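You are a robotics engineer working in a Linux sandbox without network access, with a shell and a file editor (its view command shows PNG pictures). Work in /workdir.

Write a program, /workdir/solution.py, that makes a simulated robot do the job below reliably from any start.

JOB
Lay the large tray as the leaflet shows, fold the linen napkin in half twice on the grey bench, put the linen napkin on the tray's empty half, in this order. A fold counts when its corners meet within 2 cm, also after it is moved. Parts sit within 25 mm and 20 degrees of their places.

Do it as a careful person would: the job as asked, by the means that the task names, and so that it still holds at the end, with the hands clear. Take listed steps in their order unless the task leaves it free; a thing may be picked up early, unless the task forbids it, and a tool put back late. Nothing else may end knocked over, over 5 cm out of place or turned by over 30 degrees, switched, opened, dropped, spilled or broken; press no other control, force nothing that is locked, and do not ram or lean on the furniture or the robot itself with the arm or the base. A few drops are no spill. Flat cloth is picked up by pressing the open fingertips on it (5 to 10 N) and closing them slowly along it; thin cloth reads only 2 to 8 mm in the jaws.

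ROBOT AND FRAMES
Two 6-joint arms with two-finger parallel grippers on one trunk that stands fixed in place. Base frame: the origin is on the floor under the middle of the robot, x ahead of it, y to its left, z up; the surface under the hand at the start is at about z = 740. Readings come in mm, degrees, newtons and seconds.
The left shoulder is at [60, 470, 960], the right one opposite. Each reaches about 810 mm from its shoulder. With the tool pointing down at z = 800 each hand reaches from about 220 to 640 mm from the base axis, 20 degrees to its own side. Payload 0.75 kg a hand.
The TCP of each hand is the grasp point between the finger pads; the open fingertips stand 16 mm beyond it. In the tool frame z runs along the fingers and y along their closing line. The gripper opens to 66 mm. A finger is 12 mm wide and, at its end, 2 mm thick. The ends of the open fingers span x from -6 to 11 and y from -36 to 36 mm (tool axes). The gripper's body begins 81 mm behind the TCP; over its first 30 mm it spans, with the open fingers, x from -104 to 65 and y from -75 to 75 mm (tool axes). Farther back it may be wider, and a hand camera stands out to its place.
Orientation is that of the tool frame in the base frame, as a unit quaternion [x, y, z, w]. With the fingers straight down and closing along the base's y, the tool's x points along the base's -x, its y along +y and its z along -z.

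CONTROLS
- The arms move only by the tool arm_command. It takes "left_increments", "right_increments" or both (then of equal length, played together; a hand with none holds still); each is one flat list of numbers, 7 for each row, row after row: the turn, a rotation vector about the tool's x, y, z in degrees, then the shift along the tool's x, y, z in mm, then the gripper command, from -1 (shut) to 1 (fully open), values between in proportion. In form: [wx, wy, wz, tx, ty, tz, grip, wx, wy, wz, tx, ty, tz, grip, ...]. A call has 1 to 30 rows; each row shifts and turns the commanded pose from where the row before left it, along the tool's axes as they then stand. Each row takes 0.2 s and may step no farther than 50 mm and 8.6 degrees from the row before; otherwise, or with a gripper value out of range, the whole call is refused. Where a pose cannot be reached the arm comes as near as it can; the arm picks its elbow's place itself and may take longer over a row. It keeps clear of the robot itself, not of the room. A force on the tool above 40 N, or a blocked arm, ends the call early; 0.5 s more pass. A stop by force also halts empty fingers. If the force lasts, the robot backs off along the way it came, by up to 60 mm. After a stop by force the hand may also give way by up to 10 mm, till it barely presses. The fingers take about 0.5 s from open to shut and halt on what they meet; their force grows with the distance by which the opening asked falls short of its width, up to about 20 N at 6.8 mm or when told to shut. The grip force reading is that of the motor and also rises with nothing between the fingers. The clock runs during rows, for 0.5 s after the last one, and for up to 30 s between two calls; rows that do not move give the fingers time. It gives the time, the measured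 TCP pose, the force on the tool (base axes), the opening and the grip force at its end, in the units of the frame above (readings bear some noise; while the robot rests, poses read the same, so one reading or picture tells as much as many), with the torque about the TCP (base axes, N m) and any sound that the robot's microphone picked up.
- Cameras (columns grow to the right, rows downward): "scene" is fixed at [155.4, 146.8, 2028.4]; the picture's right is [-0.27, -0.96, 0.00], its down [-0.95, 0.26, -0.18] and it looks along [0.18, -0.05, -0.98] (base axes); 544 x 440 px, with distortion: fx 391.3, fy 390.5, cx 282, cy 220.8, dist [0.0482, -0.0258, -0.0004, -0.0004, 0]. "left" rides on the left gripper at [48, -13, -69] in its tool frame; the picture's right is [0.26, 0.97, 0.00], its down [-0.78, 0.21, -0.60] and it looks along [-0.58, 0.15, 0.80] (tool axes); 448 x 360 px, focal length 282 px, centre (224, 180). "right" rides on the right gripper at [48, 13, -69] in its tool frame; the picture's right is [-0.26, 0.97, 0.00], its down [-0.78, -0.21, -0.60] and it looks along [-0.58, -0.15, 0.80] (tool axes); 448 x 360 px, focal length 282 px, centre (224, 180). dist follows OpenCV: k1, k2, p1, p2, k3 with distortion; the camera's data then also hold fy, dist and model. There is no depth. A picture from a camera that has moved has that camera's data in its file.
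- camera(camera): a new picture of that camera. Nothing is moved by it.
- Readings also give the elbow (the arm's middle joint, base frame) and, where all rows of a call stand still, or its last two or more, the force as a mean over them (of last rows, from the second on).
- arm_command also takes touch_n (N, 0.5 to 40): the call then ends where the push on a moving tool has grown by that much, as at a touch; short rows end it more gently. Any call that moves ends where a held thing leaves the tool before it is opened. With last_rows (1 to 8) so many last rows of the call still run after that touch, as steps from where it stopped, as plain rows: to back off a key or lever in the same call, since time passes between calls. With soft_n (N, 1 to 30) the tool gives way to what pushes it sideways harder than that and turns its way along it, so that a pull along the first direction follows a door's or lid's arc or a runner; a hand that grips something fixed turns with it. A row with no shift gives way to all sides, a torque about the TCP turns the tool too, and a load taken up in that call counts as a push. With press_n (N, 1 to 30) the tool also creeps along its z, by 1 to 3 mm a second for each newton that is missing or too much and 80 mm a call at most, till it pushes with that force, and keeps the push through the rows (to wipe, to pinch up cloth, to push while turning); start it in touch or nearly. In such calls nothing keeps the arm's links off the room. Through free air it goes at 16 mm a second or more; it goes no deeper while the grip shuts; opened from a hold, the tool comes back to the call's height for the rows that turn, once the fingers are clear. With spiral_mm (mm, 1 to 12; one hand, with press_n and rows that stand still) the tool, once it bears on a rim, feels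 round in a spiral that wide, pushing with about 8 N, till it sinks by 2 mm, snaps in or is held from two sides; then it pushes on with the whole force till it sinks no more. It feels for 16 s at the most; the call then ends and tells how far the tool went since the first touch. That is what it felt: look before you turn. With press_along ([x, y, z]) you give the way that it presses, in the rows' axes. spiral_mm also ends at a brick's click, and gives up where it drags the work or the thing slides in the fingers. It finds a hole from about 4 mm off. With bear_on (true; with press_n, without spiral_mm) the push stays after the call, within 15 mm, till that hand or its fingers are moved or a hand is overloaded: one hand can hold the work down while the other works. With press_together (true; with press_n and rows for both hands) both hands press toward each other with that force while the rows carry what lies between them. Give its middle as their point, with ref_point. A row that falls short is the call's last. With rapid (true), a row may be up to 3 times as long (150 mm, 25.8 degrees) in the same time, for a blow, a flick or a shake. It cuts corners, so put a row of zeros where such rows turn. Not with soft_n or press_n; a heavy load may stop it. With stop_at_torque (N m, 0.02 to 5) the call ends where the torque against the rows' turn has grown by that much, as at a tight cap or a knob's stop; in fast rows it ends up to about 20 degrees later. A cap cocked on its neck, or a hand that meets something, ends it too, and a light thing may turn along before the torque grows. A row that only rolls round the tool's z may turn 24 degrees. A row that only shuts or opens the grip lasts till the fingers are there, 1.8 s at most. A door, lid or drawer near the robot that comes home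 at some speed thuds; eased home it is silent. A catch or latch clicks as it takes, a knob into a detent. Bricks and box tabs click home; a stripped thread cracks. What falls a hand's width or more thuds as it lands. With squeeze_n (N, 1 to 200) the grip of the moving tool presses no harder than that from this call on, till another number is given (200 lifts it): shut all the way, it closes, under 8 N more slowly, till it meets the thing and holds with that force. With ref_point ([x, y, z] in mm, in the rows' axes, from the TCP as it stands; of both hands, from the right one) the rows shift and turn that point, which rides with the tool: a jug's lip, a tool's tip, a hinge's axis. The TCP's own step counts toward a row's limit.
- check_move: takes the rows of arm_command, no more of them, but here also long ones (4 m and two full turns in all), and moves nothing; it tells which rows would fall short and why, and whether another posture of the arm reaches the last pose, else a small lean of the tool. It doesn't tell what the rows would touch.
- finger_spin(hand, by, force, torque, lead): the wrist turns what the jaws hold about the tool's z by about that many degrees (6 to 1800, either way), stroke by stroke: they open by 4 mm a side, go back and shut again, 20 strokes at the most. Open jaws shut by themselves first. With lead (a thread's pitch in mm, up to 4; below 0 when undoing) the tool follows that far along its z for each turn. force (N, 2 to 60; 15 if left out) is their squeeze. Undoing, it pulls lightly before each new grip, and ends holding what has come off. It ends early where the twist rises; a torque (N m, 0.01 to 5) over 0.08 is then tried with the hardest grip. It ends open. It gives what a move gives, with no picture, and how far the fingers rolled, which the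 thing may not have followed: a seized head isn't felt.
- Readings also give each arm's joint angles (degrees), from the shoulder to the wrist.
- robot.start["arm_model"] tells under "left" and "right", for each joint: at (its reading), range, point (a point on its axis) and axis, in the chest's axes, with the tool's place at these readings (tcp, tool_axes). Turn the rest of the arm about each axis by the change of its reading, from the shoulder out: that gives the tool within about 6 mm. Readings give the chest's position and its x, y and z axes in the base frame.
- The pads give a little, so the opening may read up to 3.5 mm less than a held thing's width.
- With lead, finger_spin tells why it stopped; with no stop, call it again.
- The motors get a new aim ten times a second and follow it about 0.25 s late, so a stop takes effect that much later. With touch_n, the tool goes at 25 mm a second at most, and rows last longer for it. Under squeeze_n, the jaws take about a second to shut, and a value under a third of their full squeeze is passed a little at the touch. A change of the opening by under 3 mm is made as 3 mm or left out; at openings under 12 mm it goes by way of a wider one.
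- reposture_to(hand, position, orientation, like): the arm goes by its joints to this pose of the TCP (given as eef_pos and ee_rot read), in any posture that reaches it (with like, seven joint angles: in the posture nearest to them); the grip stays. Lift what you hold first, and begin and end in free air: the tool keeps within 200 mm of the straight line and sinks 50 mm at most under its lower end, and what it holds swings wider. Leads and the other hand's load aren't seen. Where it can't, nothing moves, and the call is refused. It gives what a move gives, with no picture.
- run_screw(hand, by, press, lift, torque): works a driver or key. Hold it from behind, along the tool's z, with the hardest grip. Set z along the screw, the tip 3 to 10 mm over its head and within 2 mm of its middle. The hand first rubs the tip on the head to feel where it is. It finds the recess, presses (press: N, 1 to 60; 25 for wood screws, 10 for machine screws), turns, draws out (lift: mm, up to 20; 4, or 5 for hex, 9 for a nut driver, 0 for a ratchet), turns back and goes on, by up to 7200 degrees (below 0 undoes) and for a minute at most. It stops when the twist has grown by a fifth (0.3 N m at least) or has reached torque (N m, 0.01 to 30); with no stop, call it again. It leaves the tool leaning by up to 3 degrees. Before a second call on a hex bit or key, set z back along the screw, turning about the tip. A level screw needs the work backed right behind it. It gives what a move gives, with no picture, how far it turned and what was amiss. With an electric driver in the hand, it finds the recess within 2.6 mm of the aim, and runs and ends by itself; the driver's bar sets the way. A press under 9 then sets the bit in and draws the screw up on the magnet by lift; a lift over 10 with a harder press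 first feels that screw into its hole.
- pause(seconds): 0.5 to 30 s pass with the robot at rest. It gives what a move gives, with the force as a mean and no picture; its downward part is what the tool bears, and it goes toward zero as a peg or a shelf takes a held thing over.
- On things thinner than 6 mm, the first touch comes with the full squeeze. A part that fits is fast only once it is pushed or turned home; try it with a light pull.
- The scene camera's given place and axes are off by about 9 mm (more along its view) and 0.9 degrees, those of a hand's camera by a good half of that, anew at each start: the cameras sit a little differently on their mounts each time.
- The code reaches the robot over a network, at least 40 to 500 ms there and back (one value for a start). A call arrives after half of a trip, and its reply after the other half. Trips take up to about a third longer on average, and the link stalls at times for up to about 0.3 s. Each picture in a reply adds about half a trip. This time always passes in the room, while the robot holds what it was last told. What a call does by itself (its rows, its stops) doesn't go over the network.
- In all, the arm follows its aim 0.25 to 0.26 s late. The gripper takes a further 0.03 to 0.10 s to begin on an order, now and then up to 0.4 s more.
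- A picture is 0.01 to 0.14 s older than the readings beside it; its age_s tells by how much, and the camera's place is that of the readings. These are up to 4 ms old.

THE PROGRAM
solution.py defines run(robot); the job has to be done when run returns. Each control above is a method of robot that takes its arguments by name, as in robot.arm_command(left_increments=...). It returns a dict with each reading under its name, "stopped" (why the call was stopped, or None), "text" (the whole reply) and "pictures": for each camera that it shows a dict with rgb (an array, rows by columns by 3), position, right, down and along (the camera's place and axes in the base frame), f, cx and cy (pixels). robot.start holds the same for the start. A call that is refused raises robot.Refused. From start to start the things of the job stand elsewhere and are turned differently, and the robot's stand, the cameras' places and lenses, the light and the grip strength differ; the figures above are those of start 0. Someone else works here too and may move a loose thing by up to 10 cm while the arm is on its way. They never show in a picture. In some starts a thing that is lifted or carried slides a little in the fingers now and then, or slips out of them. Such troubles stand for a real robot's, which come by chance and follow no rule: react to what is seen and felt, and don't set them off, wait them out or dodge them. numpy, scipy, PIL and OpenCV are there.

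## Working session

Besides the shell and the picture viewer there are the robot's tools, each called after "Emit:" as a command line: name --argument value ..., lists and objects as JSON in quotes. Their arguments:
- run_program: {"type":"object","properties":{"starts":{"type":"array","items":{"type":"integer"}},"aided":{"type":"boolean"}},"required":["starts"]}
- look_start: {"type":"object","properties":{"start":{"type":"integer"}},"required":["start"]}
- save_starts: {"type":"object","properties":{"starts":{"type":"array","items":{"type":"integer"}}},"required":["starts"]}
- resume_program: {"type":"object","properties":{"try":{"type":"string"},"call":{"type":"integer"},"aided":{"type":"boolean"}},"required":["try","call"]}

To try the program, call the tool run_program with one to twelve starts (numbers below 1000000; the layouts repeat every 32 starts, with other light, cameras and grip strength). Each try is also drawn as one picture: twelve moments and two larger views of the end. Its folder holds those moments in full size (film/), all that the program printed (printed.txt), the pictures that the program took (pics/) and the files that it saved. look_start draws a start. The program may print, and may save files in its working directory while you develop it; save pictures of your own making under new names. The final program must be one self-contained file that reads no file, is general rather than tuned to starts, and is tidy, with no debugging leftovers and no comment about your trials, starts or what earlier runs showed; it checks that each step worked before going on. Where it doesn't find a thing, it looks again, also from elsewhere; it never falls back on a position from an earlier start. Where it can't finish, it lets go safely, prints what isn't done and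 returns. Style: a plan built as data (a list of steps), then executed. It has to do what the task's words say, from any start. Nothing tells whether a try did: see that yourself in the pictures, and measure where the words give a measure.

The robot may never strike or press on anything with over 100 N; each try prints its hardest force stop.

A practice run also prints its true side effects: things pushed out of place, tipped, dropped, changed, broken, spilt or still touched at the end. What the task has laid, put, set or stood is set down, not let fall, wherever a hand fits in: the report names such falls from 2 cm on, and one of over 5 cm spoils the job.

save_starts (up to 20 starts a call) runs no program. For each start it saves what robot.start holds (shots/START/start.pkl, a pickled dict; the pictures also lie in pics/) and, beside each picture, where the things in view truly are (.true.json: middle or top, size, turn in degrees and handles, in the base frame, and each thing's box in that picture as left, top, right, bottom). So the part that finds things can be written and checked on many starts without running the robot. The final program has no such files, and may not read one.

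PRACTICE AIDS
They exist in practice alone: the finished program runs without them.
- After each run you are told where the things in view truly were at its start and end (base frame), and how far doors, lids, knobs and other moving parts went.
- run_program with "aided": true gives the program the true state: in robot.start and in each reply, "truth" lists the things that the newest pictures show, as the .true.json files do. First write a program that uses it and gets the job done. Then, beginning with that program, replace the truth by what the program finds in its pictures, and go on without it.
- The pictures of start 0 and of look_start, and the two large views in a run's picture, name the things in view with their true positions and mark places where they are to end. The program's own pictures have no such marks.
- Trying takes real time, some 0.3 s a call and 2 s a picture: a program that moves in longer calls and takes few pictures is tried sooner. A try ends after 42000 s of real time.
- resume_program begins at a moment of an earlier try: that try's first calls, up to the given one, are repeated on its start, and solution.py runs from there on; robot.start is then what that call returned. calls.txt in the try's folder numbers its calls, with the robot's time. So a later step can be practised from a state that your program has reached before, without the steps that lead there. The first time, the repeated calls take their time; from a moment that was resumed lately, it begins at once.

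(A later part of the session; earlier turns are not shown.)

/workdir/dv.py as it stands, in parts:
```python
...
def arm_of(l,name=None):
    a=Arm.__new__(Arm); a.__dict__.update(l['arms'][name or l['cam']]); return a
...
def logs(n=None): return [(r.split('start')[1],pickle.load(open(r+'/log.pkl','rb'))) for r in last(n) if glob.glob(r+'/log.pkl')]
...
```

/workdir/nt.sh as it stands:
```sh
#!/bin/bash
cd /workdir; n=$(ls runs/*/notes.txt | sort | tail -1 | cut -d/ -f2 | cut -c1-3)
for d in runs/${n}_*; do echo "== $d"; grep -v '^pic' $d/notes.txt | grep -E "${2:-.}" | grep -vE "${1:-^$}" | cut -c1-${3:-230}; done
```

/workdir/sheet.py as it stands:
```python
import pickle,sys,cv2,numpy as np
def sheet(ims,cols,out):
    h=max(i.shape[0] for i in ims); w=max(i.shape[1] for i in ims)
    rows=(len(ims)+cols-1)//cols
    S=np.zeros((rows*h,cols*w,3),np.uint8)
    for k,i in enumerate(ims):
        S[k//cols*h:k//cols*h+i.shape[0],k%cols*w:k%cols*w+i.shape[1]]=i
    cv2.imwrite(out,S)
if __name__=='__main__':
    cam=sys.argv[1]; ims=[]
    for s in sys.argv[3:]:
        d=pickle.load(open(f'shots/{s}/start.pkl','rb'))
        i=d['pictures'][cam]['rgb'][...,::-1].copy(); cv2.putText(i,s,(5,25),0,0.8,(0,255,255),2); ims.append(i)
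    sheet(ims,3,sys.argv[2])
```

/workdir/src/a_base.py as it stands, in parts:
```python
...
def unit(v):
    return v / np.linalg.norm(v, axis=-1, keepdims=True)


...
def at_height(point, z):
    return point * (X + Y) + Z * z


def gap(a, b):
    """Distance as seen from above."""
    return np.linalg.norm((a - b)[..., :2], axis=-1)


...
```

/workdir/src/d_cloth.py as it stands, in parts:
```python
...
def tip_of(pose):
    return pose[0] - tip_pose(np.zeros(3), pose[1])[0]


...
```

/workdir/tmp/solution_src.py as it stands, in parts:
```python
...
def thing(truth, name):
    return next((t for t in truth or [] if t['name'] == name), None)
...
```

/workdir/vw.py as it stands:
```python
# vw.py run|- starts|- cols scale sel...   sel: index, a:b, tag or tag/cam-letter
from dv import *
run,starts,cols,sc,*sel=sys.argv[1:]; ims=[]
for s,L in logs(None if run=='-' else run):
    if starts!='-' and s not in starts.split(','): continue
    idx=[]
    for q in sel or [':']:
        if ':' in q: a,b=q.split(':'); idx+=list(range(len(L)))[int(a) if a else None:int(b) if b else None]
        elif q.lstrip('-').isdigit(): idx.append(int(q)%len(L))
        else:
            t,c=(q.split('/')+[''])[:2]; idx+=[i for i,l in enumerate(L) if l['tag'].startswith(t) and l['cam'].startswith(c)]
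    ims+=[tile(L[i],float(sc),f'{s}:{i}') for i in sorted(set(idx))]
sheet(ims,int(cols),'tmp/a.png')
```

Emit:
run_program --starts '[0,1,32,33,64,65,96,97,128,129,11,43]' --aided true

```text
start 0: the program ran to its end; ended at 116 s after 59 calls; force stops 1, the hardest at 44 N; side effects: none; picture: runs/026_start0/film.png
truly, at the start (base frame, mm): green saucer middle [326.0, 265.0, 751.0], turned -85.0 degrees; green cup middle [639.0, 252.0, 771.0], turned 117.0 degrees; sugar sachet middle [566.0, -303.0, 781.0], turned -78.0 degrees; linen napkin middle [400.0, -50.0, 740.0], its own corners [[255.0, 85.0, 740.0], [265.0, -195.0, 740.0], [545.0, -185.0, 740.0], [535.0, 95.0, 740.0]], 100% lying open; grey bench top [560.0, -150.0, 740.0], turned -90.0 degrees; tray's empty half top [390.0, -332.0, 748.0], turned -90.0 degrees; microwave timer dial middle [550.0, 827.0, 1007.0], turned to 0.0 degrees (shut 0.0, open 300.0); large wooden tray middle [390.0, -415.0, 748.0], turned -90.0 degrees; sugar holder middle [566.0, -303.0, 752.0], turned -78.0 degrees; leaflet middle [737.0, -483.0, 873.0], turned -98.0 degrees
truly, at the end (base frame, mm): green saucer middle [326.0, 265.0, 751.0], turned -85.0 degrees; green cup middle [639.0, 252.0, 771.0], turned 117.0 degrees; sugar sachet middle [566.0, -303.0, 781.0], turned -78.0 degrees; linen napkin middle [390.0, -324.0, 756.0], its own corners [[460.0, -280.0, 748.0], [439.0, -280.0, 762.0], [451.0, -269.0, 748.0], [471.0, -280.0, 759.0]], 19% lying open; grey bench top [560.0, -150.0, 740.0], turned -90.0 degrees; tray's empty half top [390.0, -332.0, 748.0], turned -90.0 degrees; large wooden tray middle [390.0, -415.0, 748.0], turned -90.0 degrees; sugar holder middle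 [566.0, -303.0, 752.0], turned -78.0 degrees
truly, parts that move: microwave timer dial turns from 0 (shut) to 300 (open) degrees: 0 at the start, 0 to 0 on the way, 0 at the end

start 1: the program ran to its end; ended at 122 s after 58 calls; force stops 1, the hardest at 43 N; side effects: none; picture: runs/026_start1/film.png
truly, at the start (base frame, mm): green saucer middle [337.0, 254.0, 751.0], turned -117.0 degrees; green cup middle [594.0, 213.0, 771.0], turned 32.0 degrees; sugar sachet middle [635.0, -357.0, 781.0], turned -95.0 degrees; linen napkin middle [450.0, -50.0, 740.0], its own corners [[305.0, 85.0, 740.0], [315.0, -195.0, 740.0], [595.0, -185.0, 740.0], [585.0, 95.0, 740.0]], 100% lying open; grey bench top [610.0, -150.0, 740.0], turned -90.0 degrees; tray's empty half top [440.0, -332.0, 748.0], turned -90.0 degrees; microwave timer dial middle [600.0, 827.0, 1007.0], turned to 0.0 degrees (shut 0.0, open 300.0); microwave power dial middle [600.0, 827.0, 1104.0], turned to 180.0 degrees (shut 0.0, open 180.0); large wooden tray middle [440.0, -415.0, 748.0], turned -90.0 degrees; sugar holder middle [635.0, -357.0, 752.0], turned -95.0 degrees; leaflet middle [806.0, -377.0, 873.0], turned -96.0 degrees
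truly, at the end (base frame, mm): green saucer middle [337.0, 254.0, 751.0], turned -117.0 degrees; green cup middle [598.0, 219.0, 771.0], turned 10.0 degrees; sugar sachet middle [635.0, -357.0, 781.0], turned -95.0 degrees; linen napkin middle [435.0, -342.0, 753.0], its own corners [[504.0, -268.0, 748.0], [483.0, -287.0, 748.0], [495.0, -297.0, 748.0], [502.0, -275.0, 749.0]], 18% lying open; grey bench top [610.0, -150.0, 740.0], turned -90.0 degrees; tray's empty half top [440.0, -332.0, 748.0], turned -90.0 degrees; large wooden tray middle [440.0, -415.0, 748.0], turned -90.0 degrees; sugar holder middle [635.0, -357.0, 752.0], turned -95.0 degrees
truly, parts that move: microwave timer dial turns from 0 (shut) to 300 (open) degrees: 0 at the start, 0 to 0 on the way, 0 at the end; microwave power dial turns from 0 (shut) to 180 (open) degrees: 180 at the start, 180 to 180 on the way, 180 at the end

start 32: the program ran to its end; ended at 111 s after 56 calls; force stops 0; side effects: none; picture: runs/026_start32/film.png
truly, at the start (base frame, mm): green saucer middle [326.0, 265.0, 751.0], turned -85.0 degrees; green cup middle [639.0, 252.0, 771.0], turned 117.0 degrees; sugar sachet middle [566.0, -303.0, 781.0], turned -78.0 degrees; linen napkin middle [400.0, -50.0, 740.0], its own corners [[255.0, 85.0, 740.0], [265.0, -195.0, 740.0], [545.0, -185.0, 740.0], [535.0, 95.0, 740.0]], 100% lying open; grey bench top [560.0, -150.0, 740.0], turned -90.0 degrees; tray's empty half top [390.0, -332.0, 748.0], turned -90.0 degrees; microwave timer dial middle [550.0, 827.0, 1007.0], turned to 0.0 degrees (shut 0.0, open 300.0); large wooden tray middle [390.0, -415.0, 748.0], turned -90.0 degrees; microwave power dial middle [550.0, 827.0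, 1104.0], turned to 180.0 degrees (shut 0.0, open 180.0); sugar holder middle [566.0, -303.0, 752.0], turned -78.0 degrees; leaflet middle [737.0, -483.0, 873.0], turned -98.0 degrees
truly, at the end (base frame, mm): green saucer middle [326.0, 265.0, 751.0], turned -85.0 degrees; green cup middle [639.0, 252.0, 771.0], turned 117.0 degrees; sugar sachet middle [566.0, -303.0, 781.0], turned -78.0 degrees; linen napkin middle [377.0, -369.0, 755.0], its own corners [[462.0, -328.0, 762.0], [448.0, -337.0, 748.0], [447.0, -362.0, 749.0], [454.0, -333.0, 759.0]], 17% lying open; grey bench top [560.0, -150.0, 740.0], turned -90.0 degrees; tray's empty half top [390.0, -332.0, 748.0], turned -90.0 degrees; large wooden tray middle [390.0, -415.0, 748.0], turned -90.0 degrees; sugar holder middle [566.0, -303.0, 752.0], turned -78.0 degrees
truly, parts that move: microwave timer dial turns from 0 (shut) to 300 (open) degrees: 0 at the start, 0 to 0 on the way, 0 at the end; microwave power dial turns from 0 (shut) to 180 (open) degrees: 180 at the start, 180 to 180 on the way, 180 at the end

start 33: the program ran to its end; ended at 105 s after 55 calls; force stops 0; side effects: none; picture: runs/026_start33/film.png
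truly, at the start (base frame, mm): green saucer middle [337.0, 254.0, 751.0], turned -117.0 degrees; green cup middle [594.0, 213.0, 771.0], turned 32.0 degrees; sugar sachet middle [635.0, -357.0, 781.0], turned -95.0 degrees; linen napkin middle [450.0, -50.0, 740.0], its own corners [[305.0, 85.0, 740.0], [315.0, -195.0, 740.0], [595.0, -185.0, 740.0], [585.0, 95.0, 740.0]], 100% lying open; grey bench top [610.0, -150.0, 740.0], turned -90.0 degrees; tray's empty half top [440.0, -332.0, 748.0], turned -90.0 degrees; large wooden tray middle [440.0, -415.0, 748.0], turned -90.0 degrees; sugar holder middle [635.0, -357.0, 752.0], turned -95.0 degrees; leaflet middle [806.0, -377.0, 873.0], turned -96.0 degrees
truly, at the end (base frame, mm): green saucer middle [337.0, 254.0, 751.0], turned -117.0 degrees; green cup middle [601.0, 217.0, 771.0], turned 22.0 degrees; sugar sachet middle [635.0, -357.0, 781.0], turned -95.0 degrees; linen napkin middle [432.0, -356.0, 755.0], its own corners [[499.0, -296.0, 759.0], [498.0, -301.0, 748.0], [513.0, -332.0, 749.0], [498.0, -304.0, 751.0]], 19% lying open; grey bench top [610.0, -150.0, 740.0], turned -90.0 degrees; tray's empty half top [440.0, -332.0, 748.0], turned -90.0 degrees; large wooden tray middle [440.0, -415.0, 748.0], turned -90.0 degrees; sugar holder middle [635.0, -357.0, 752.0], turned -95.0 degrees

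start 64: the program ran to its end; ended at 111 s after 56 calls; force stops 0; side effects: none; picture: runs/026_start64/film.png
truly, at the start (base frame, mm): green saucer middle [326.0, 265.0, 751.0], turned -85.0 degrees; green cup middle [639.0, 252.0, 771.0], turned 117.0 degrees; sugar sachet middle [566.0, -303.0, 781.0], turned -78.0 degrees; linen napkin middle [400.0, -50.0, 740.0], its own corners [[255.0, 85.0, 740.0], [265.0, -195.0, 740.0], [545.0, -185.0, 740.0], [535.0, 95.0, 740.0]], 100% lying open; grey bench top [560.0, -150.0, 740.0], turned -90.0 degrees; tray's empty half top [390.0, -332.0, 748.0], turned -90.0 degrees; microwave timer dial middle [550.0, 827.0, 1007.0], turned to 0.0 degrees (shut 0.0, open 300.0); large wooden tray middle [390.0, -415.0, 748.0], turned -90.0 degrees
truly, at the end (base frame, mm): green saucer middle [326.0, 265.0, 751.0], turned -85.0 degrees; green cup middle [639.0, 252.0, 771.0], turned 117.0 degrees; sugar sachet middle [566.0, -303.0, 781.0], turned -78.0 degrees; linen napkin middle [383.0, -368.0, 754.0], its own corners [[451.0, -303.0, 748.0], [433.0, -313.0, 751.0], [447.0, -317.0, 751.0], [453.0, -305.0, 757.0]], 18% lying open; grey bench top [560.0, -150.0, 740.0], turned -90.0 degrees; tray's empty half top [390.0, -332.0, 748.0], turned -90.0 degrees; large wooden tray middle [390.0, -415.0, 748.0], turned -90.0 degrees; sugar holder middle [566.0, -303.0, 752.0], turned -78.0 degrees
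truly, parts that move: microwave timer dial turns from 0 (shut) to 300 (open) degrees: 0 at the start, 0 to 0 on the way, 0 at the end

start 65: the program ran to its end; ended at 103 s after 58 calls; force stops 0; side effects: none; picture: runs/026_start65/film.png
truly, at the start (base frame, mm): green saucer middle [337.0, 254.0, 751.0], turned -117.0 degrees; green cup middle [594.0, 213.0, 771.0], turned 32.0 degrees; sugar sachet middle [635.0, -357.0, 781.0], turned -95.0 degrees; linen napkin middle [450.0, -50.0, 740.0], its own corners [[305.0, 85.0, 740.0], [315.0, -195.0, 740.0], [595.0, -185.0, 740.0], [585.0, 95.0, 740.0]], 100% lying open; grey bench top [610.0, -150.0, 740.0], turned -90.0 degrees; tray's empty half top [440.0, -332.0, 748.0], turned -90.0 degrees; large wooden tray middle [440.0, -415.0, 748.0], turned -90.0 degrees; sugar holder middle [635.0, -357.0, 752.0], turned -95.0 degrees
truly, at the end (base frame, mm): green saucer middle [337.0, 254.0, 751.0], turned -117.0 degrees; green cup middle [601.0, 217.0, 771.0], turned 18.0 degrees; sugar sachet middle [635.0, -357.0, 781.0], turned -95.0 degrees; linen napkin middle [434.0, -368.0, 755.0], its own corners [[514.0, -316.0, 748.0], [484.0, -310.0, 749.0], [511.0, -336.0, 748.0], [515.0, -328.0, 750.0]], 19% lying open; grey bench top [610.0, -150.0, 740.0], turned -90.0 degrees; tray's empty half top [440.0, -332.0, 748.0], turned -90.0 degrees; large wooden tray middle [440.0, -415.0, 748.0], turned -90.0 degrees; sugar holder middle [635.0, -357.0, 752.0], turned -95.0 degrees

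start 96: the program ran to its end; ended at 143 s after 57 calls; force stops 1, the hardest at 43 N; side effects: none; picture: runs/026_start96/film.png
truly, at the start (base frame, mm): green saucer middle [326.0, 265.0, 751.0], turned -85.0 degrees; green cup middle [639.0, 252.0, 771.0], turned 117.0 degrees; sugar sachet middle [566.0, -303.0, 781.0], turned -78.0 degrees; linen napkin middle [400.0, -50.0, 740.0], its own corners [[255.0, 85.0, 740.0], [265.0, -195.0, 740.0], [545.0, -185.0, 740.0], [535.0, 95.0, 740.0]], 100% lying open; grey bench top [560.0, -150.0, 740.0], turned -90.0 degrees; tray's empty half top [390.0, -332.0, 748.0], turned -90.0 degrees; large wooden tray middle [390.0, -415.0, 748.0], turned -90.0 degrees; sugar holder middle [566.0, -303.0, 752.0], turned -78.0 degrees
truly, at the end (base frame, mm): green saucer middle [326.0, 265.0, 751.0], turned -85.0 degrees; green cup middle [639.0, 252.0, 771.0], turned 117.0 degrees; sugar sachet middle [566.0, -303.0, 781.0], turned -78.0 degrees; linen napkin middle [387.0, -345.0, 753.0], its own corners [[466.0, -287.0, 752.0], [447.0, -280.0, 748.0], [449.0, -295.0, 748.0], [447.0, -288.0, 751.0]], 19% lying open; grey bench top [560.0, -150.0, 740.0], turned -90.0 degrees; tray's empty half top [390.0, -332.0, 748.0], turned -90.0 degrees; large wooden tray middle [390.0, -415.0, 748.0], turned -90.0 degrees; sugar holder middle [566.0, -303.0, 752.0], turned -78.0 degrees

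start 97: the program ran to its end; ended at 104 s after 58 calls; force stops 0; side effects: none; picture: runs/026_start97/film.png
truly, at the start (base frame, mm): green saucer middle [337.0, 254.0, 751.0], turned -117.0 degrees; green cup middle [594.0, 213.0, 771.0], turned 32.0 degrees; sugar sachet middle [635.0, -357.0, 781.0], turned -95.0 degrees; linen napkin middle [450.0, -50.0, 740.0], its own corners [[305.0, 85.0, 740.0], [315.0, -195.0, 740.0], [595.0, -185.0, 740.0], [585.0, 95.0, 740.0]], 100% lying open; grey bench top [610.0, -150.0, 740.0], turned -90.0 degrees; tray's empty half top [440.0, -332.0, 748.0], turned -90.0 degrees
truly, at the end (base frame, mm): green saucer middle [337.0, 254.0, 751.0], turned -117.0 degrees; green cup middle [601.0, 217.0, 771.0], turned 20.0 degrees; sugar sachet middle [635.0, -357.0, 781.0], turned -95.0 degrees; linen napkin middle [432.0, -364.0, 754.0], its own corners [[497.0, -289.0, 751.0], [492.0, -300.0, 748.0], [484.0, -303.0, 748.0], [486.0, -300.0, 750.0]], 19% lying open; grey bench top [610.0, -150.0, 740.0], turned -90.0 degrees; tray's empty half top [440.0, -332.0, 748.0], turned -90.0 degrees; large wooden tray middle [440.0, -415.0, 748.0], turned -90.0 degrees; sugar holder middle [635.0, -357.0, 752.0], turned -95.0 degrees

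start 128: the program ran to its end; ended at 43 s after 22 calls; force stops 0; side effects: none; picture: runs/026_start128/film.png
truly, at the start (base frame, mm): green saucer middle [326.0, 265.0, 751.0], turned -85.0 degrees; green cup middle [639.0, 252.0, 771.0], turned 117.0 degrees; sugar sachet middle [566.0, -303.0, 781.0], turned -78.0 degrees; linen napkin middle [400.0, -50.0, 740.0], its own corners [[255.0, 85.0, 740.0], [265.0, -195.0, 740.0], [545.0, -185.0, 740.0], [535.0, 95.0, 740.0]], 100% lying open; grey bench top [560.0, -150.0, 740.0], turned -90.0 degrees; tray's empty half top [390.0, -332.0, 748.0], turned -90.0 degrees; large wooden tray middle [390.0, -415.0, 748.0], turned -90.0 degrees
truly, at the end (base frame, mm): green saucer middle [326.0, 265.0, 751.0], turned -85.0 degrees; green cup middle [639.0, 252.0, 771.0], turned 117.0 degrees; sugar sachet middle [566.0, -303.0, 781.0], turned -78.0 degrees; linen napkin middle [338.0, 17.0, 752.0], its own corners [[284.0, 82.0, 740.0], [199.0, 28.0, 740.0], [241.0, -23.0, 741.0], [490.0, -2.0, 767.0]], 38% lying open; grey bench top [560.0, -150.0, 740.0], turned -90.0 degrees; tray's empty half top [390.0, -332.0, 748.0], turned -90.0 degrees; sugar holder middle [566.0, -303.0, 752.0], turned -78.0 degrees; large wooden tray middle [390.0, -415.0, 748.0], turned -90.0 degrees
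CRASH ^^^^^^^^^^^^^^^^^^^^^^^^^^^^^^^^^^^^^^^^^^^^^^^^^^^^^^^^^^^^^^^^^^^^^^^^^^^^^^^^^^^^^^^^^^^^^^^^^^^^^^^^^^^^^^^^^^
  File "solution.py", line 599, in plan
    raise Trouble("the hands cannot fold the napkin from where it lies")
<run_path>.Trouble: the hands cannot fold the napkin from where it lies

start 129: the program ran to its end; ended at 110 s after 58 calls; force stops 0; side effects: none; picture: runs/026_start129/film.png
truly, at the start (base frame, mm): green saucer middle [337.0, 254.0, 751.0], turned -117.0 degrees; green cup middle [594.0, 213.0, 771.0], turned 32.0 degrees; sugar sachet middle [635.0, -357.0, 781.0], turned -95.0 degrees; linen napkin middle [450.0, -50.0, 740.0], its own corners [[305.0, 85.0, 740.0], [315.0, -195.0, 740.0], [595.0, -185.0, 740.0], [585.0, 95.0, 740.0]], 100% lying open; grey bench top [610.0, -150.0, 740.0], turned -90.0 degrees; tray's empty half top [440.0, -332.0, 748.0], turned -90.0 degrees; large wooden tray middle [440.0, -415.0, 748.0], turned -90.0 degrees; sugar holder middle [635.0, -357.0, 752.0], turned -95.0 degrees
truly, at the end (base frame, mm): green saucer middle [337.0, 254.0, 751.0], turned -117.0 degrees; green cup middle [601.0, 219.0, 771.0], turned 19.0 degrees; sugar sachet middle [635.0, -357.0, 781.0], turned -95.0 degrees; linen napkin middle [430.0, -361.0, 755.0], its own corners [[520.0, -332.0, 748.0], [487.0, -312.0, 749.0], [510.0, -352.0, 748.0], [515.0, -337.0, 749.0]], 18% lying open; grey bench top [610.0, -150.0, 740.0], turned -90.0 degrees; tray's empty half top [440.0, -332.0, 748.0], turned -90.0 degrees; large wooden tray middle [440.0, -415.0, 748.0], turned -90.0 degrees; sugar holder middle [635.0, -357.0, 752.0], turned -95.0 degrees

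start 11: the program ran to its end; ended at 102 s after 55 calls; force stops 1, the hardest at 45 N; side effects: none; picture: runs/026_start11/film.png
truly, at the start (base frame, mm): green saucer middle [400.0, 396.0, 751.0], turned -84.0 degrees; green cup middle [582.0, 274.0, 771.0], turned -81.0 degrees; sugar sachet middle [566.0, -218.0, 781.0], turned -94.0 degrees; linen napkin middle [386.0, 16.0, 740.0], its own corners [[239.0, 148.0, 740.0], [254.0, -131.0, 740.0], [533.0, -116.0, 740.0], [518.0, 163.0, 740.0]], 100% lying open; grey bench top [560.0, -100.0, 740.0], turned -90.0 degrees; tray's empty half top [390.0, -282.0, 748.0], turned -90.0 degrees; sugar holder middle [566.0, -218.0, 752.0], turned -94.0 degrees; large wooden tray middle [390.0, -365.0, 748.0], turned -90.0 degrees; leaflet middle [733.0, -239.0, 873.0], turned -95.0 degrees
truly, at the end (base frame, mm): green saucer middle [400.0, 396.0, 751.0], turned -84.0 degrees; green cup middle [582.0, 274.0, 771.0], turned -81.0 degrees; sugar sachet middle [566.0, -218.0, 781.0], turned -94.0 degrees; linen napkin middle [404.0, 16.0, 746.0], its own corners [[507.0, 9.0, 740.0], [483.0, 13.0, 741.0], [476.0, 20.0, 740.0], [493.0, 3.0, 743.0]], 21% lying open; grey bench top [560.0, -100.0, 740.0], turned -90.0 degrees; tray's empty half top [390.0, -282.0, 748.0], turned -90.0 degrees; large wooden tray middle [390.0, -365.0, 748.0], turned -90.0 degrees; sugar holder middle [566.0, -218.0, 752.0], turned -94.0 degrees; leaflet middle [733.0, -239.0, 873.0], turned -95.0 degrees

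start 43: the program ran to its end; ended at 83 s after 41 calls; force stops 0; side effects: none; picture: runs/026_start43/film.png
truly, at the start (base frame, mm): green saucer middle [400.0, 396.0, 751.0], turned -84.0 degrees; green cup middle [582.0, 274.0, 771.0], turned -81.0 degrees; sugar sachet middle [566.0, -218.0, 781.0], turned -94.0 degrees; linen napkin middle [386.0, 16.0, 740.0], its own corners [[239.0, 148.0, 740.0], [254.0, -131.0, 740.0], [533.0, -116.0, 740.0], [518.0, 163.0, 740.0]], 100% lying open; grey bench top [560.0, -100.0, 740.0], turned -90.0 degrees; tray's empty half top [390.0, -282.0, 748.0], turned -90.0 degrees; sugar holder middle [566.0, -218.0, 752.0], turned -94.0 degrees; large wooden tray middle [390.0, -365.0, 748.0], turned -90.0 degrees; leaflet middle [733.0, -239.0, 873.0], turned -95.0 degrees
truly, at the end (base frame, mm): green saucer middle [400.0, 396.0, 751.0], turned -84.0 degrees; green cup middle [582.0, 274.0, 771.0], turned -81.0 degrees; sugar sachet middle [566.0, -218.0, 781.0], turned -94.0 degrees; linen napkin middle [326.0, 144.0, 747.0], its own corners [[231.0, 142.0, 740.0], [231.0, 142.0, 744.0], [240.0, 129.0, 743.0], [252.0, 116.0, 740.0]], 20% lying open; grey bench top [560.0, -100.0, 740.0], turned -90.0 degrees; tray's empty half top [390.0, -282.0, 748.0], turned -90.0 degrees; sugar holder middle [566.0, -218.0, 752.0], turned -94.0 degrees; large wooden tray middle [390.0, -365.0, 748.0], turned -90.0 degrees
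CRASH Traceback (most recent call last):
  File "solution.py", line 674, in run
    try: main(robot)
         ~~~~^^^^^^^
  File "solution.py", line 759, in run
    if e < 2: raise Trouble('carry')
              ^^^^^^^^^^^^^^^^^^^^^^
<run_path>.Trouble: carry
```

```bash
cd /workdir && cat > res.sh <<'EOF'
#!/bin/bash
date; ./nt.sh '^$' "${1:-variant|RESULT|^<run|Error|Refused|REL}" 200 | sed -E 's/ None//; s/REL //; s/RESULT/R/; s/pinch //; s/level //' | tr -s ' ' | sed 's/\[ /[/g' | awk '/^==/{printf "\n%s:", substr($2,10); next} /^(R[0-9]|hang)/{printf "\n  %s;", $0; next} {printf " %s;", $0}'; echo
EOF
./res.sh
```

```text
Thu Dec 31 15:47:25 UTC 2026

start0: variant 40 9 52; l 0.2 -0.2 shift 1.2 2.0 z 0.6 F 13 w 1.6; r 0.1 0.1 shift 1.2 0.9 z 0.4 F 17 w 6.7; asym1 2 0;
  hang1 [-18 15 -4 -17] [-150 126 135 -143] [27 22 21 19]; widths 1.3 1.6; end1 [-118 -112 -120 -125] [-142 138 139 -142] [0 0 1 1];
  R1 [7 8] width 118 length [280 280] 0.46; l 0.0 -0.7 shift 0.8 3.0 z 3.3 F 17 w 2.6; r -0.0 0.0 shift 1.0 1.5 z 1.9 F 15 w 1.9; asym2 -1 -3;
  hang2 [-18 14 12 -31] [65 61 71 74] [34 29 34 44]; widths 2.6 1.9; end2 [-73 -68 -26 -97] [56 42 49 64] [0 1 0 0];
  R2 73 0.18; r 6.9 5.1 shift -1.2 -10.4 z 1.5 F 22 w 21.8 stopped in row 6 (right hand): the force on the tool passed its limit at 44 N (the readings are from after the stop); the commanded pose is; carried 32 1.9;
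  R3 32 [0 8 8] 0.19 [[-64, -35], [55, -57], [81, 52], [-33, 75]];
start1: variant 40 9 60; l -0.1 -0.1 shift -0.1 -2.6 z -0.6 F 14 w 1.7; r -0.3 0.0 shift 0.6 1.1 z 0.3 F 6 w 1.7; asym1 -9 6;
  hang1 [-17 5 7 -18] [-147 131 135 -142] [34 28 28 35]; widths 1.7 1.7; end1 [-111 -108 -108 -110] [-141 139 142 -138] [0 0 1 1];
  R1 [3 3] width 113 length [280 280] 0.44; l -0.1 0.0 shift 0.7 0.8 z 1.6 F 16 w 2.2; r -0.2 -0.2 shift 1.3 0.6 z 2.0 F 16 w 2.0; asym2 7 -3;
  hang2 [-19 20 21 -24] [66 60 62 66] [27 35 31 37]; widths 2.2 2.0; end2 [-67 -52 -45 -61] [64 43 50 62] [0 1 0 1];
  R2 26 0.2; r 6.8 6.2 shift -0.8 -3.9 z 2.6 F 22 w 2.2 stopped in row 8 (right hand): the force on the tool passed its limit at 43 N (the readings are from after the stop); the commanded pose is n; carried 30 2.2;
  R3 30 [-5 -10 5] 0.18 [[-54, 62], [-55, -58], [58, -55], [64, 64]];
start11: variant 48 11 60; l 0.1 -0.1 shift 0.3 -0.1 z 0.3 F 16 w 1.5; r 0.2 0.3 shift 0.4 -0.3 z 1.8 F 21 w 1.5; asym1 -3 0;
  hang1 [0 10 9 -17] [-145 134 135 -143] [18 13 23 31]; widths 1.5 1.5; end1 [-124 -97 -85 -116] [-129 149 152 -126] [0 0 1 2];
  R1 [9 13] width 124 length [280 280] 0.49; l 0.2 -0.1 shift 0.7 0.5 z 2.4 F 19 w 2.3; r 0.1 0.2 shift 0.8 3.0 z 3.5 F 19 w 1.9; asym2 11 3;
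  hang2 [-7 3 4 -20] [68 69 56 64] [22 32 28 34]; widths 2.3 1.9; end2 [-82 -65 -62 -76] [56 38 28 47] [0 1 0 3];
  R2 34 0.22; r 6.9 5.6 shift 0.7 -7.6 z 3.9 F 22 w 19.8 stopped in row 6 (right hand): the force on the tool passed its limit at 45 N (the readings are from after the stop); the commanded pose is n; carried 33 0.0;
  R3 33 [14 298 -2] 0.21 [[-58, 316], [21, 220], [117, 291], [39, 378]];
start128: variant 40 11 52; l 0.2 0.0 shift 0.7 1.8 z -0.2 F 17 w 1.6; r 0.1 -0.2 shift 1.3 0.9 z -0.0 F 17 w 1.6; asym1 5 -1;
  hang1 [93 42 -36 -7] [127 156 155 -76] [0 28 21 0]; widths 0.0 1.6; end1 [14 -16 -76 -121] [122 218 190 -56] [0 0 1 27];
  R1 [222 66] width 56 length [101 250] 0.38; <run_path>.Trouble: the hands cannot fold the napkin from where it lies;
start129: variant 40 11 60; l 0.2 0.1 shift -0.4 -1.7 z -0.9 F 18 w 1.8; r -0.1 -0.2 shift -0.7 -1.3 z -0.8 F 14 w 1.8; asym1 -1 1;
  hang1 [2 -20 -21 -31] [-145 133 133 -143] [26 26 28 37]; widths 1.8 1.8; end1 [-118 -99 -109 -114] [-133 146 142 -137] [0 0 1 1];
  R1 [6 11] width 117 length [279 279] 0.45; l 0.2 0.6 shift 2.1 -2.1 z 1.5 F 17 w 5.8; r -0.0 0.6 shift 1.9 -1.0 z 1.1 F 18 w 2.0; asym2 -3 7;
  hang2 [-23 20 22 -35] [65 58 70 63] [32 27 34 36]; widths 2.2 2.0; end2 [-54 -66 -34 -55] [99 64 90 96] [0 0 0 1];
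  R2 41 0.2; r 7.1 6.8 shift -0.9 -2.3 z 1.7 F 18 w 2.5; carried 46 2.5;
  R3 46 [-10 -29 7] 0.18 [[-74, -58], [27, -84], [80, 0], [-30, 54]];
start32: variant 48 9 60; l 0.2 -0.1 shift 1.1 -0.2 z -0.2 F 16 w 1.5; r -0.1 0.0 shift -0.3 0.6 z -0.4 F 14 w 1.5; asym1 -7 0;
  hang1 [-1 13 -1 -14] [-143 136 137 -141] [19 19 29 34]; widths 1.5 1.5; end1 [-120 -119 -109 -105] [-141 139 137 -143] [1 0 1 1];
  R1 [14 10] width 117 length [279 280] 0.47; l 0.2 -0.3 shift 1.8 3.2 z 2.2 F 16 w 2.6; r -0.2 0.0 shift 0.4 0.0 z 1.5 F 17 w 1.9; asym2 -12 -7;
  hang2 [-17 10 16 -13] [76 70 71 66] [37 27 43 42]; widths 2.6 1.9; end2 [-53 -48 -23 -52] [88 76 79 82] [16 0 0 14];
  R2 35 0.18; r 7.2 6.3 shift 0.4 -3.5 z 1.9 F 15 w 2.2; carried 39 2.2;
  R3 39 [-13 -37 7] 0.17 [[-74, -60], [35, -93], [72, 4], [-23, 40]];
start33: variant 48 9 52; l -0.0 0.1 shift -0.6 0.3 z -0.5 F 14 w 1.8; r 0.1 0.0 shift 0.7 -0.8 z -0.9 F 12 w 1.7; asym1 1 -7;
  hang1 [-1 -1 -1 -23] [-146 134 137 -141] [24 19 24 30]; widths 1.8 1.7; end1 [-120 -109 -107 -118] [-138 143 144 -136] [0 0 1 1];
  R1 [2 1] width 117 length [281 280] 0.46; l -0.1 0.1 shift 0.6 3.3 z 1.9 F 16 w 2.1; r -0.1 -0.1 shift 0.7 0.3 z 1.0 F 15 w 1.8; asym2 5 3;
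  hang2 [-2 8 22 -25] [63 65 68 62] [25 33 38 34]; widths 2.0 1.8; end2 [-65 -46 -33 -65] [83 72 92 80] [7 0 3 7];
  R2 34 0.21; r 7.0 6.3 shift 0.7 -3.8 z 1.5 F 6 w 2.1; carried 37 2.1;
  R3 40 [-8 -24 7] 0.19 [[-66, -70], [42, -78], [59, 36], [-62, 47]];
start43: variant 48 11 52; l -0.2 -0.0 shift 0.7 0.9 z -1.4 F 16 w 1.7; r 0.1 -0.1 shift 0.6 -0.5 z 0.3 F 18 w 1.7; asym1 -2 -4;
  hang1 [-3 8 6 -8] [-146 133 134 -145] [21 17 27 38]; widths 1.7 1.7; end1 [-121 -114 -103 -109] [-136 144 146 -134] [0 3 1 1];
  R1 [12 11] width 120 length [281 280] 0.47; l 0.2 -0.1 shift 1.8 2.2 z 0.8 F 15 w 2.2; r -0.1 -0.3 shift 1.9 0.2 z 2.0 F 18 w 1.7; asym2 -6 -6;
  hang2 [22 -6 -3 21] [-45 -42 -53 -55] [5 8 24 30]; widths 2.2 1.7; end2 [-125 -125 -111 -94] [-41 -41 -48 -53] [0 4 3 0];
  R2 34 0.2; <run_path>.Trouble: carry;
start64: variant 40 14 52; l 0.0 0.1 shift -1.6 -0.4 z -1.0 F 19 w 1.5; r -0.1 -0.1 shift 1.6 1.3 z 0.2 F 20 w 1.5; asym1 0 -2;
  hang1 [-14 11 5 -20] [-147 131 133 -144] [33 32 30 32]; widths 1.5 1.5; end1 [-114 -104 -109 -118] [-139 141 143 -137] [0 0 1 1];
  R1 [4 5] width 116 length [280 280] 0.44; l 0.2 -0.2 shift 0.8 2.5 z 1.4 F 20 w 2.2; r -0.0 -0.1 shift 0.2 0.0 z 1.4 F 22 w 2.0; asym2 2 -4;
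  hang2 [-7 16 26 -24] [64 63 70 69] [31 35 33 40]; widths 2.2 2.0; end2 [-57 -64 -62 -78] [49 35 42 52] [0 4 4 10];
  R2 23 0.19; r 7.0 6.4 shift 0.7 -4.2 z 1.8 F 10 w 2.2; carried 20 2.2;
  R3 22 [-7 -36 6] 0.18 [[-53, -86], [52, -90], [63, 27], [-47, 37]];
start65: variant 40 14 60; l 0.1 0.0 shift 0.2 -1.7 z -1.8 F 14 w 1.5; r 0.2 0.5 shift 1.4 2.4 z -0.5 F 20 w 1.5; asym1 -1 -1;
  hang1 [-7 11 -11 -24] [-143 135 135 -143] [26 26 24 33]; widths 1.5 1.5; end1 [-126 -88 -96 -126] [-127 151 150 -129] [0 0 0 1];
  R1 [2 9] width 120 length [280 280] 0.47; l 0.1 0.9 shift 1.4 -2.7 z 0.6 F 22 w 2.2; r -0.1 0.3 shift 1.7 -1.4 z 1.6 F 23 w 2.0; asym2 0 -2;
  hang2 [-16 7 17 -36] [63 56 65 67] [30 26 28 45]; widths 2.1 2.0; end2 [-62 -60 -37 -59] [76 48 76 74] [0 1 0 2];
  R2 36 0.21; r 7.0 6.4 shift 0.2 -3.4 z 2.3 F 16 w 2.2; carried 38 2.2;
  R3 37 [-6 -36 7] 0.19 [[-71, -75], [43, -95], [74, 16], [-44, 40]];
start96: variant 48 14 60; l -0.2 -0.6 shift 1.1 1.3 z -0.8 F 16 w 1.4; r -0.1 -0.2 shift 1.0 1.1 z 0.1 F 19 w 1.4; asym1 -18 -1;
  hang1 [-12 5 5 -15] [-139 140 138 -140] [19 20 33 36]; widths 1.4 1.4; end1 [-125 -115 -106 -110] [-137 143 140 -140] [0 4 1 1];
  R1 [15 9] width 120 length [280 281] 0.47; l 0.2 0.1 shift 0.8 5.5 z 1.3 F 20 w 3.6; r 0.2 -0.1 shift 2.3 3.0 z 2.7 F 22 w 3.2; asym2 -7 1;
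  hang2 [-36 7 6 -31] [76 67 66 65] [35 21 32 38]; widths 2.2 1.8; end2 [-106 -111 -95 -105] [76 56 59 61] [0 0 0 2];
  R2 21 0.21; r 6.8 5.1 shift -0.3 -7.8 z 1.7 F 21 w 16.2 stopped in row 6 (right hand): the force on the tool passed its limit at 43 N (the readings are from after the stop); the commanded pose is ; carried 20 2.5;
  R3 21 [-3 -13 5] 0.19 [[-58, -62], [60, -67], [76, 45], [-51, 54]];
start97: variant 48 14 52; l 0.1 -0.0 shift 0.5 -2.8 z -1.8 F 11 w 1.6; r -0.1 -0.2 shift -0.2 0.2 z -0.4 F 20 w 1.6; asym1 -2 -2;
  hang1 [-5 -3 -15 -6] [-145 135 135 -143] [19 16 28 38]; widths 1.6 1.6; end1 [-125 -119 -106 -111] [-139 141 141 -139] [0 2 1 1];
  R1 [15 13] width 122 length [280 280] 0.48; l -0.2 -0.4 shift 0.8 -0.9 z 0.2 F 20 w 2.0; r -0.2 0.4 shift 1.1 1.5 z 1.4 F 21 w 1.8; asym2 12 5;
  hang2 [-13 18 19 -13] [75 77 66 62] [26 39 36 33]; widths 2.0 1.8; end2 [-115 -104 -101 -110] [70 62 55 54] [4 0 1 4];
  R2 20 0.22; r 7.2 6.8 shift -0.4 -4.2 z 1.6 F 13 w 2.2; carried 18 2.0;
  R3 19 [-8 -32 6] 0.19 [[-71, 27], [-52, -89], [59, -81], [57, 43]];
```

```bash
cd /workdir; cp exp.py exp26.py; python3 vw.py 026 0,32,33,65,129,97 5 0.62 end1/l hang2 end2 end3
```

```text
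(no output)
```

View /workdir/tmp/a.png

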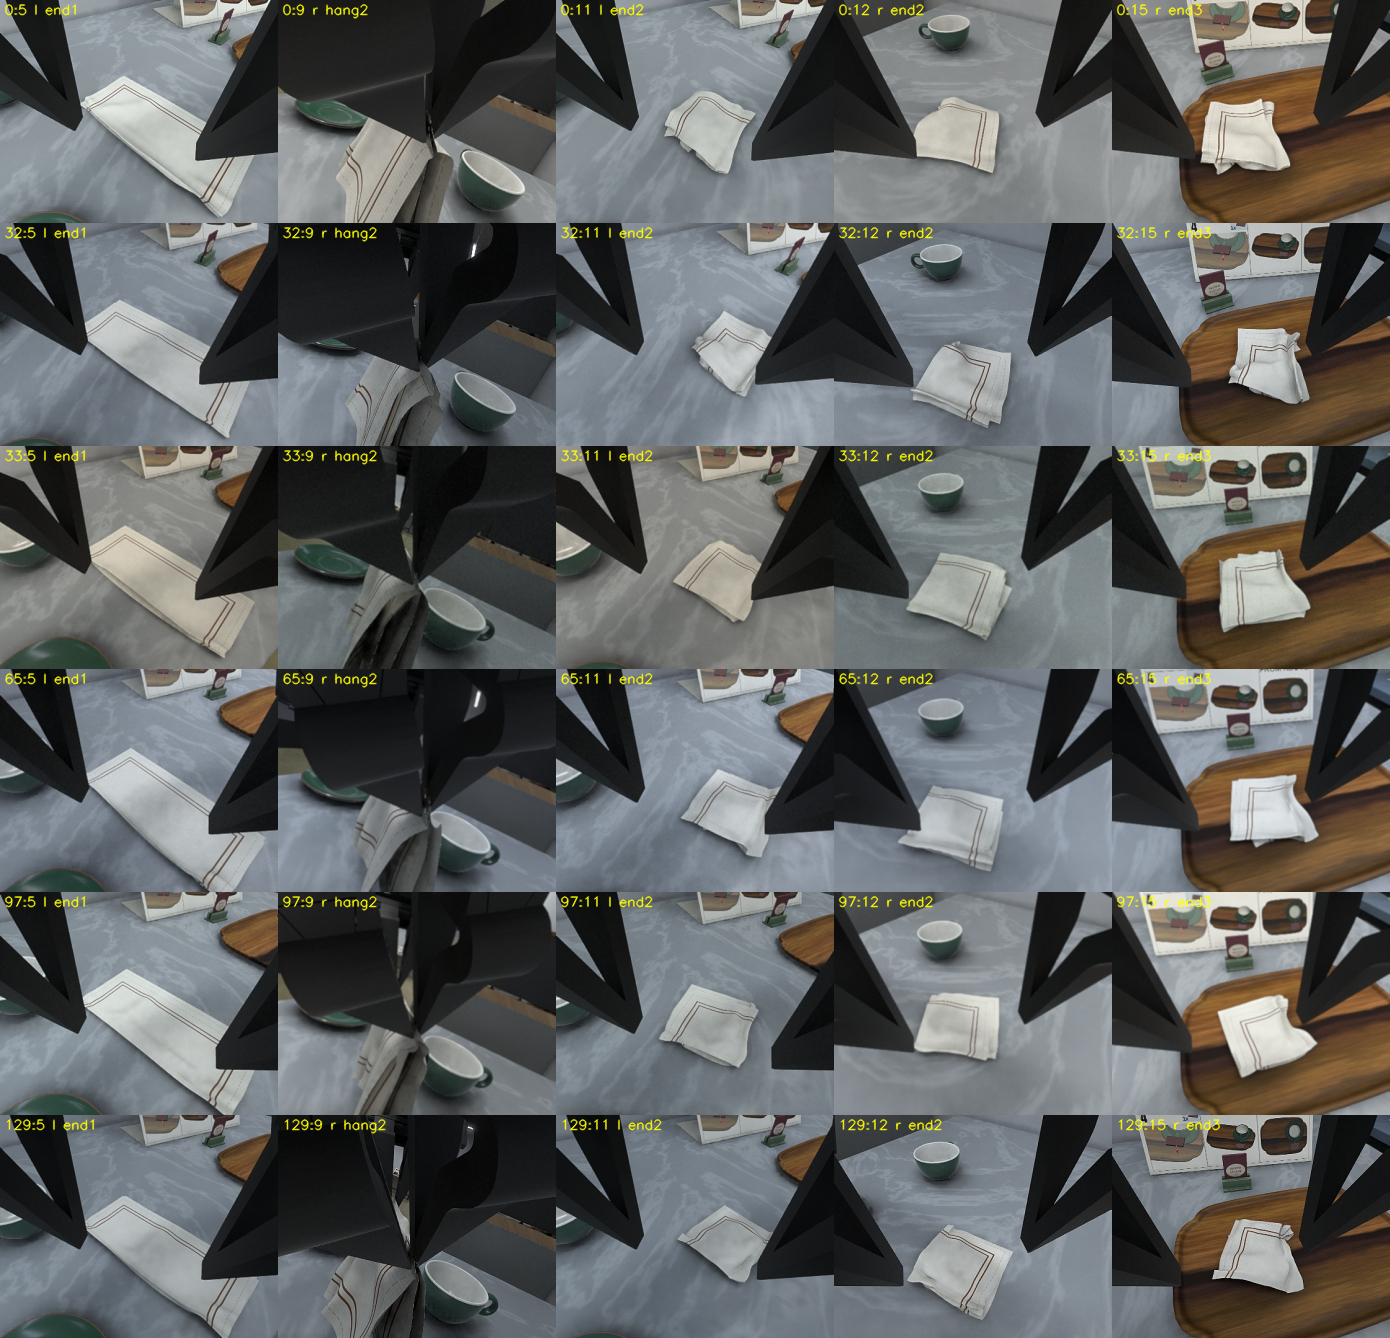

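```bash
cd /workdir && cat > an8.py <<'EOF'
from dv import *
I=lambda v:np.round(v).astype(int)
for s,L in logs(sys.argv[1] if len(sys.argv)>1 else None):
    print('start',s)
    ks=[i for i,l in enumerate(L) if l['tag']=='laid']
    for k in ks[1:]:
        l=L[k]; tl,tr=(tip_of(arm_of(l,n).pose) for n in('left','right')); u=unit(at_height(tl-tr,0)); m=(tl+tr)/2
        c=np.array(thing(l['truth'],'linen napkin')['own_corners']); d=np.cross(Z,u); d*=np.sign((m-c.mean(0))@d)
        for j,tag in ((k-1,'hang'),(k,'laid'),(k+1,'end')):
            t=thing(L[j]['truth'],'linen napkin') or thing(L[j+1]['truth'],'linen napkin'); c=np.array(t['own_corners'])
            if tag=='hang': mm=np.mean([tip_of(arm_of(L[j],n).pose) for n in('left','right')],0); print('  hang',I((c-mm)@d),I((c-mm)@u),I(c[:,2]-mm[2]),'dist',I(np.linalg.norm(c-tip_of(arm_of(L[j],'right').pose),axis=1)))
            else: print('  '+tag,I((c-m)@d),I((c-m)@u),I(c[:,2]-740),'spread',round(np.linalg.norm(c[:,None]-c,axis=2).max()),*(['tips z',I(tl[2]-740),I(tr[2]-740),'half',I(gap(tl,tr)/2),'dist',I(np.linalg.norm(c-tr,axis=1))] if tag=='laid' else []))
EOF
python3 an8.py 026
```

```text
start 0
  hang [-20  12  10 -34] [-63 -60 -70 -72] [-103 -108 -103  -93] dist [107 111 107 102]
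  laid [-74 -68 -26 -97] [-52 -40 -49 -60] [1 1 0 6] spread 72 tips z 6 3 half 52 dist [74 69 26 97]
  end [-74 -69 -26 -98] [-52 -38 -48 -60] [0 1 0 0] spread 73
start 1
  hang [-19  20  22 -23] [-67 -60 -63 -67] [-105  -97 -101  -95] dist [110 101 106 101]
  laid [-108  -95  -88 -102] [-61 -40 -48 -60] [0 1 0 1] spread 25 tips z 5 4 half 50 dist [109  95  88 103]
  end [-65 -50 -43 -59] [-62 -41 -49 -60] [0 1 0 1] spread 26
start 11
  hang [ -5   5   5 -19] [-68 -70 -57 -65] [-111 -101 -105  -99] dist [113 104 106 103]
  laid [-111  -95  -94 -104] [-70 -53 -43 -61] [3 2 1 6] spread 32 tips z 6 4 half 50 dist [112  95  94 105]
  end [-82 -64 -62 -75] [-54 -36 -26 -45] [0 1 0 3] spread 34
start 32
  hang [-20   7  13 -16] [-77 -72 -73 -67] [ -95 -105  -89  -90] dist [102 109  94  94]
  laid [-96 -95 -71 -92] [-65 -53 -61 -60] [20  9  0 19] spread 33 tips z 5 3 half 50 dist [99 95 72 94]
  end [-51 -46 -22 -50] [-84 -72 -76 -78] [16  0  0 14] spread 35
start 33
  hang [ -3   8  21 -25] [-63 -65 -69 -62] [-109 -101  -96 -100] dist [111 104 102 105]
  laid [-105  -84  -79 -104] [-60 -56 -72 -58] [10  0  3  9] spread 29 tips z 6 3 half 50 dist [106  84  82 104]
  end [-65 -46 -34 -64] [-80 -70 -90 -78] [7 0 3 7] spread 34
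start 43
  hang [21 -7 -4 21] [-44 -44 -54 -55] [-129 -126 -110 -104] dist [132 128 112 107]
  laid [-120 -122 -107  -90] [-47 -47 -53 -57] [0 6 4 0] spread 34 tips z 6 5 half 50 dist [120 122 107  90]
  end [-121 -121 -106  -89] [-48 -48 -54 -58] [0 4 3 0] spread 34
start 64
  hang [ -6  18  27 -23] [-64 -63 -70 -69] [-106 -102 -104  -97] dist [110 107 112 104]
  laid [ -85  -92  -91 -104] [-57 -44 -51 -62] [ 0  4  4 10] spread 22 tips z 6 2 half 50 dist [ 85  92  91 105]
  end [-56 -64 -62 -77] [-47 -33 -40 -50] [ 0  4  4 10] spread 23
start 65
  hang [-17   6  16 -37] [-63 -57 -66 -67] [-101 -105 -103  -86] dist [104 107 107  96]
  laid [-104 -101  -84  -96] [-64 -35 -65 -67] [0 2 0 5] spread 35 tips z 5 4 half 48 dist [105 102  85  98]
  end [-61 -58 -36 -58] [-74 -47 -74 -72] [0 1 0 2] spread 36
start 96
  hang [-36   6   6 -32] [-75 -67 -66 -64] [ -97 -111 -100  -94] dist [109 115 104 103]
  laid [-105 -109  -94 -103] [-74 -54 -56 -59] [0 0 0 4] spread 21 tips z 7 4 half 50 dist [107 109  94 103]
  end [-104 -109  -93 -103] [-75 -54 -57 -59] [0 0 0 2] spread 21
start 97
  hang [-14  18  19 -13] [-75 -77 -67 -62] [-110  -97 -100 -103] dist [116 105 106 107]
  laid [-114 -103 -100 -108] [-72 -63 -55 -59] [7 0 2 6] spread 23 tips z 8 2 half 50 dist [117 103 100 108]
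  end [-115 -104 -102 -110] [-66 -59 -52 -51] [4 0 1 4] spread 20
start 128
start 129
  hang [-26  18  19 -37] [-65 -61 -72 -63] [-101 -106  -99  -97] dist [107 111 106 106]
  laid [-106 -106  -86 -106] [-59 -24 -58 -56] [0 0 0 1] spread 40 tips z 4 3 half 45 dist [107 108  87 107]
  end [-57 -67 -36 -58] [-95 -60 -87 -92] [0 0 0 1] spread 41
```

```bash
cd /workdir && cat > an9.py <<'EOF'
from dv import *
I=lambda v:np.round(v).astype(int)
for s,L in logs(sys.argv[1] if len(sys.argv)>1 else None):
    out=[]
    for tag in ('start','shut1','hang1','laid'):
        l=next(l for l in L if l['tag']==tag and thing(l['truth'],'linen napkin')); c=np.array(thing(l['truth'],'linen napkin')['own_corners'])
        if tag=='start': c0=c; continue
        tl,tr=(tip_of(arm_of(l,n).pose) for n in('left','right')); u=unit(at_height(tl-tr,0)); T=np.array([tl,tr,tr,tl])
        if tag=='shut1': lat=((c-T)@u)
        out.append(f"{tag} {I(np.sqrt(np.linalg.norm(c-T,axis=1)**2-lat**2))} span {gap(tl,tr):.0f}")
    print(s,*out,I(lat))
EOF
python3 an9.py 026; python3 vw.py 026 128,97,64,96 4 0.7 shut1 hang1 laid/r; grep -E "tilts|above" runs/026_start{97,64}/notes.txt | head -20
```

```text
0 shut1 [112 123 122 114] span 247 hang1 [119 118 119 126] span 246 laid [115 112 120 122] span 249 [ 21 -11 -12  20]
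1 shut1 [114 112 119 106] span 249 hang1 [110 111 112 108] span 248 laid [111 107 111 109] span 247 [ 17 -15 -13  19]
11 shut1 [114 116 116 111] span 246 hang1 [121 123 113 108] span 246 laid [119 115 110 111] span 246 [ 19 -15 -14  20]
32 shut1 [114 116 116 107] span 249 hang1 [117 115 104 102] span 252 laid [118 117 109 104] span 249 [ 16 -15 -13  17]
33 shut1 [116 118 111 118] span 247 hang1 [116 116 111 112] span 245 laid [113 110 111 113] span 245 [ 17 -16 -20  13]
43 shut1 [117 116 112 115] span 247 hang1 [120 118 107 104] span 249 laid [119 114 106 109] span 250 [ 16 -16 -18  15]
64 shut1 [113 117 115 114] span 248 hang1 [113 109 110 115] span 245 laid [112 104 112 116] span 248 [ 20 -12 -15  17]
65 shut1 [119 120 118 119] span 247 hang1 [117 115 117 112] span 248 laid [115 108 117 113] span 244 [ 17 -17 -17  16]
96 shut1 [128 116 115 110] span 248 hang1 [122 116 104 105] span 249 laid [124 113 105 109] span 247 [ 10 -22 -15  17]
97 shut1 [116 116 114 114] span 247 hang1 [120 119 107 101] span 250 laid [119 116 108 105] span 245 [ 17 -16 -18  15]
128 shut1 [114 120 119 119] span 247 hang1 [295 114 116 134] span 249 laid [244  97 117 143] span 247 [ 18 -15 -18  16]
129 shut1 [119 119 119 119] span 248 hang1 [117 114 112 111] span 246 laid [112 100 112 110] span 249 [ 15 -17 -18  15]
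runs/026_start97/notes.txt:above [0.8 0.8 7.8] [-1.2 -1.   3.4]
runs/026_start97/notes.txt:tilts [0.32, -0.13]
runs/026_start97/notes.txt:tilts [-0.09, -0.13]
runs/026_start97/notes.txt:above [ 2.5 -0.4  6.2] [-0.   0.4  5.7]
runs/026_start97/notes.txt:tilts [0.14, -0.34]
runs/026_start97/notes.txt:tilts [0.09, -0.34]
runs/026_start97/notes.txt:tilts [0.16, -0.15]
runs/026_start97/notes.txt:above [ 0.5 -0.8  4.4]
runs/026_start97/notes.txt:tilts [-0.22]
runs/026_start64/notes.txt:above [0.5 2.3 2. ] [-1.9 -0.8  3.3]
runs/026_start64/notes.txt:tilts [-0.01, 0.31]
runs/026_start64/notes.txt:tilts [-0.01, -0.1]
runs/026_start64/notes.txt:above [ 1.8 -2.4  6.4] [0.6 0.1 5.3]
runs/026_start64/notes.txt:tilts [-0.17, -0.01]
runs/026_start64/notes.txt:above [ 0.7 -1.2  4.9]
runs/026_start64/notes.txt:tilts [0.01]
```

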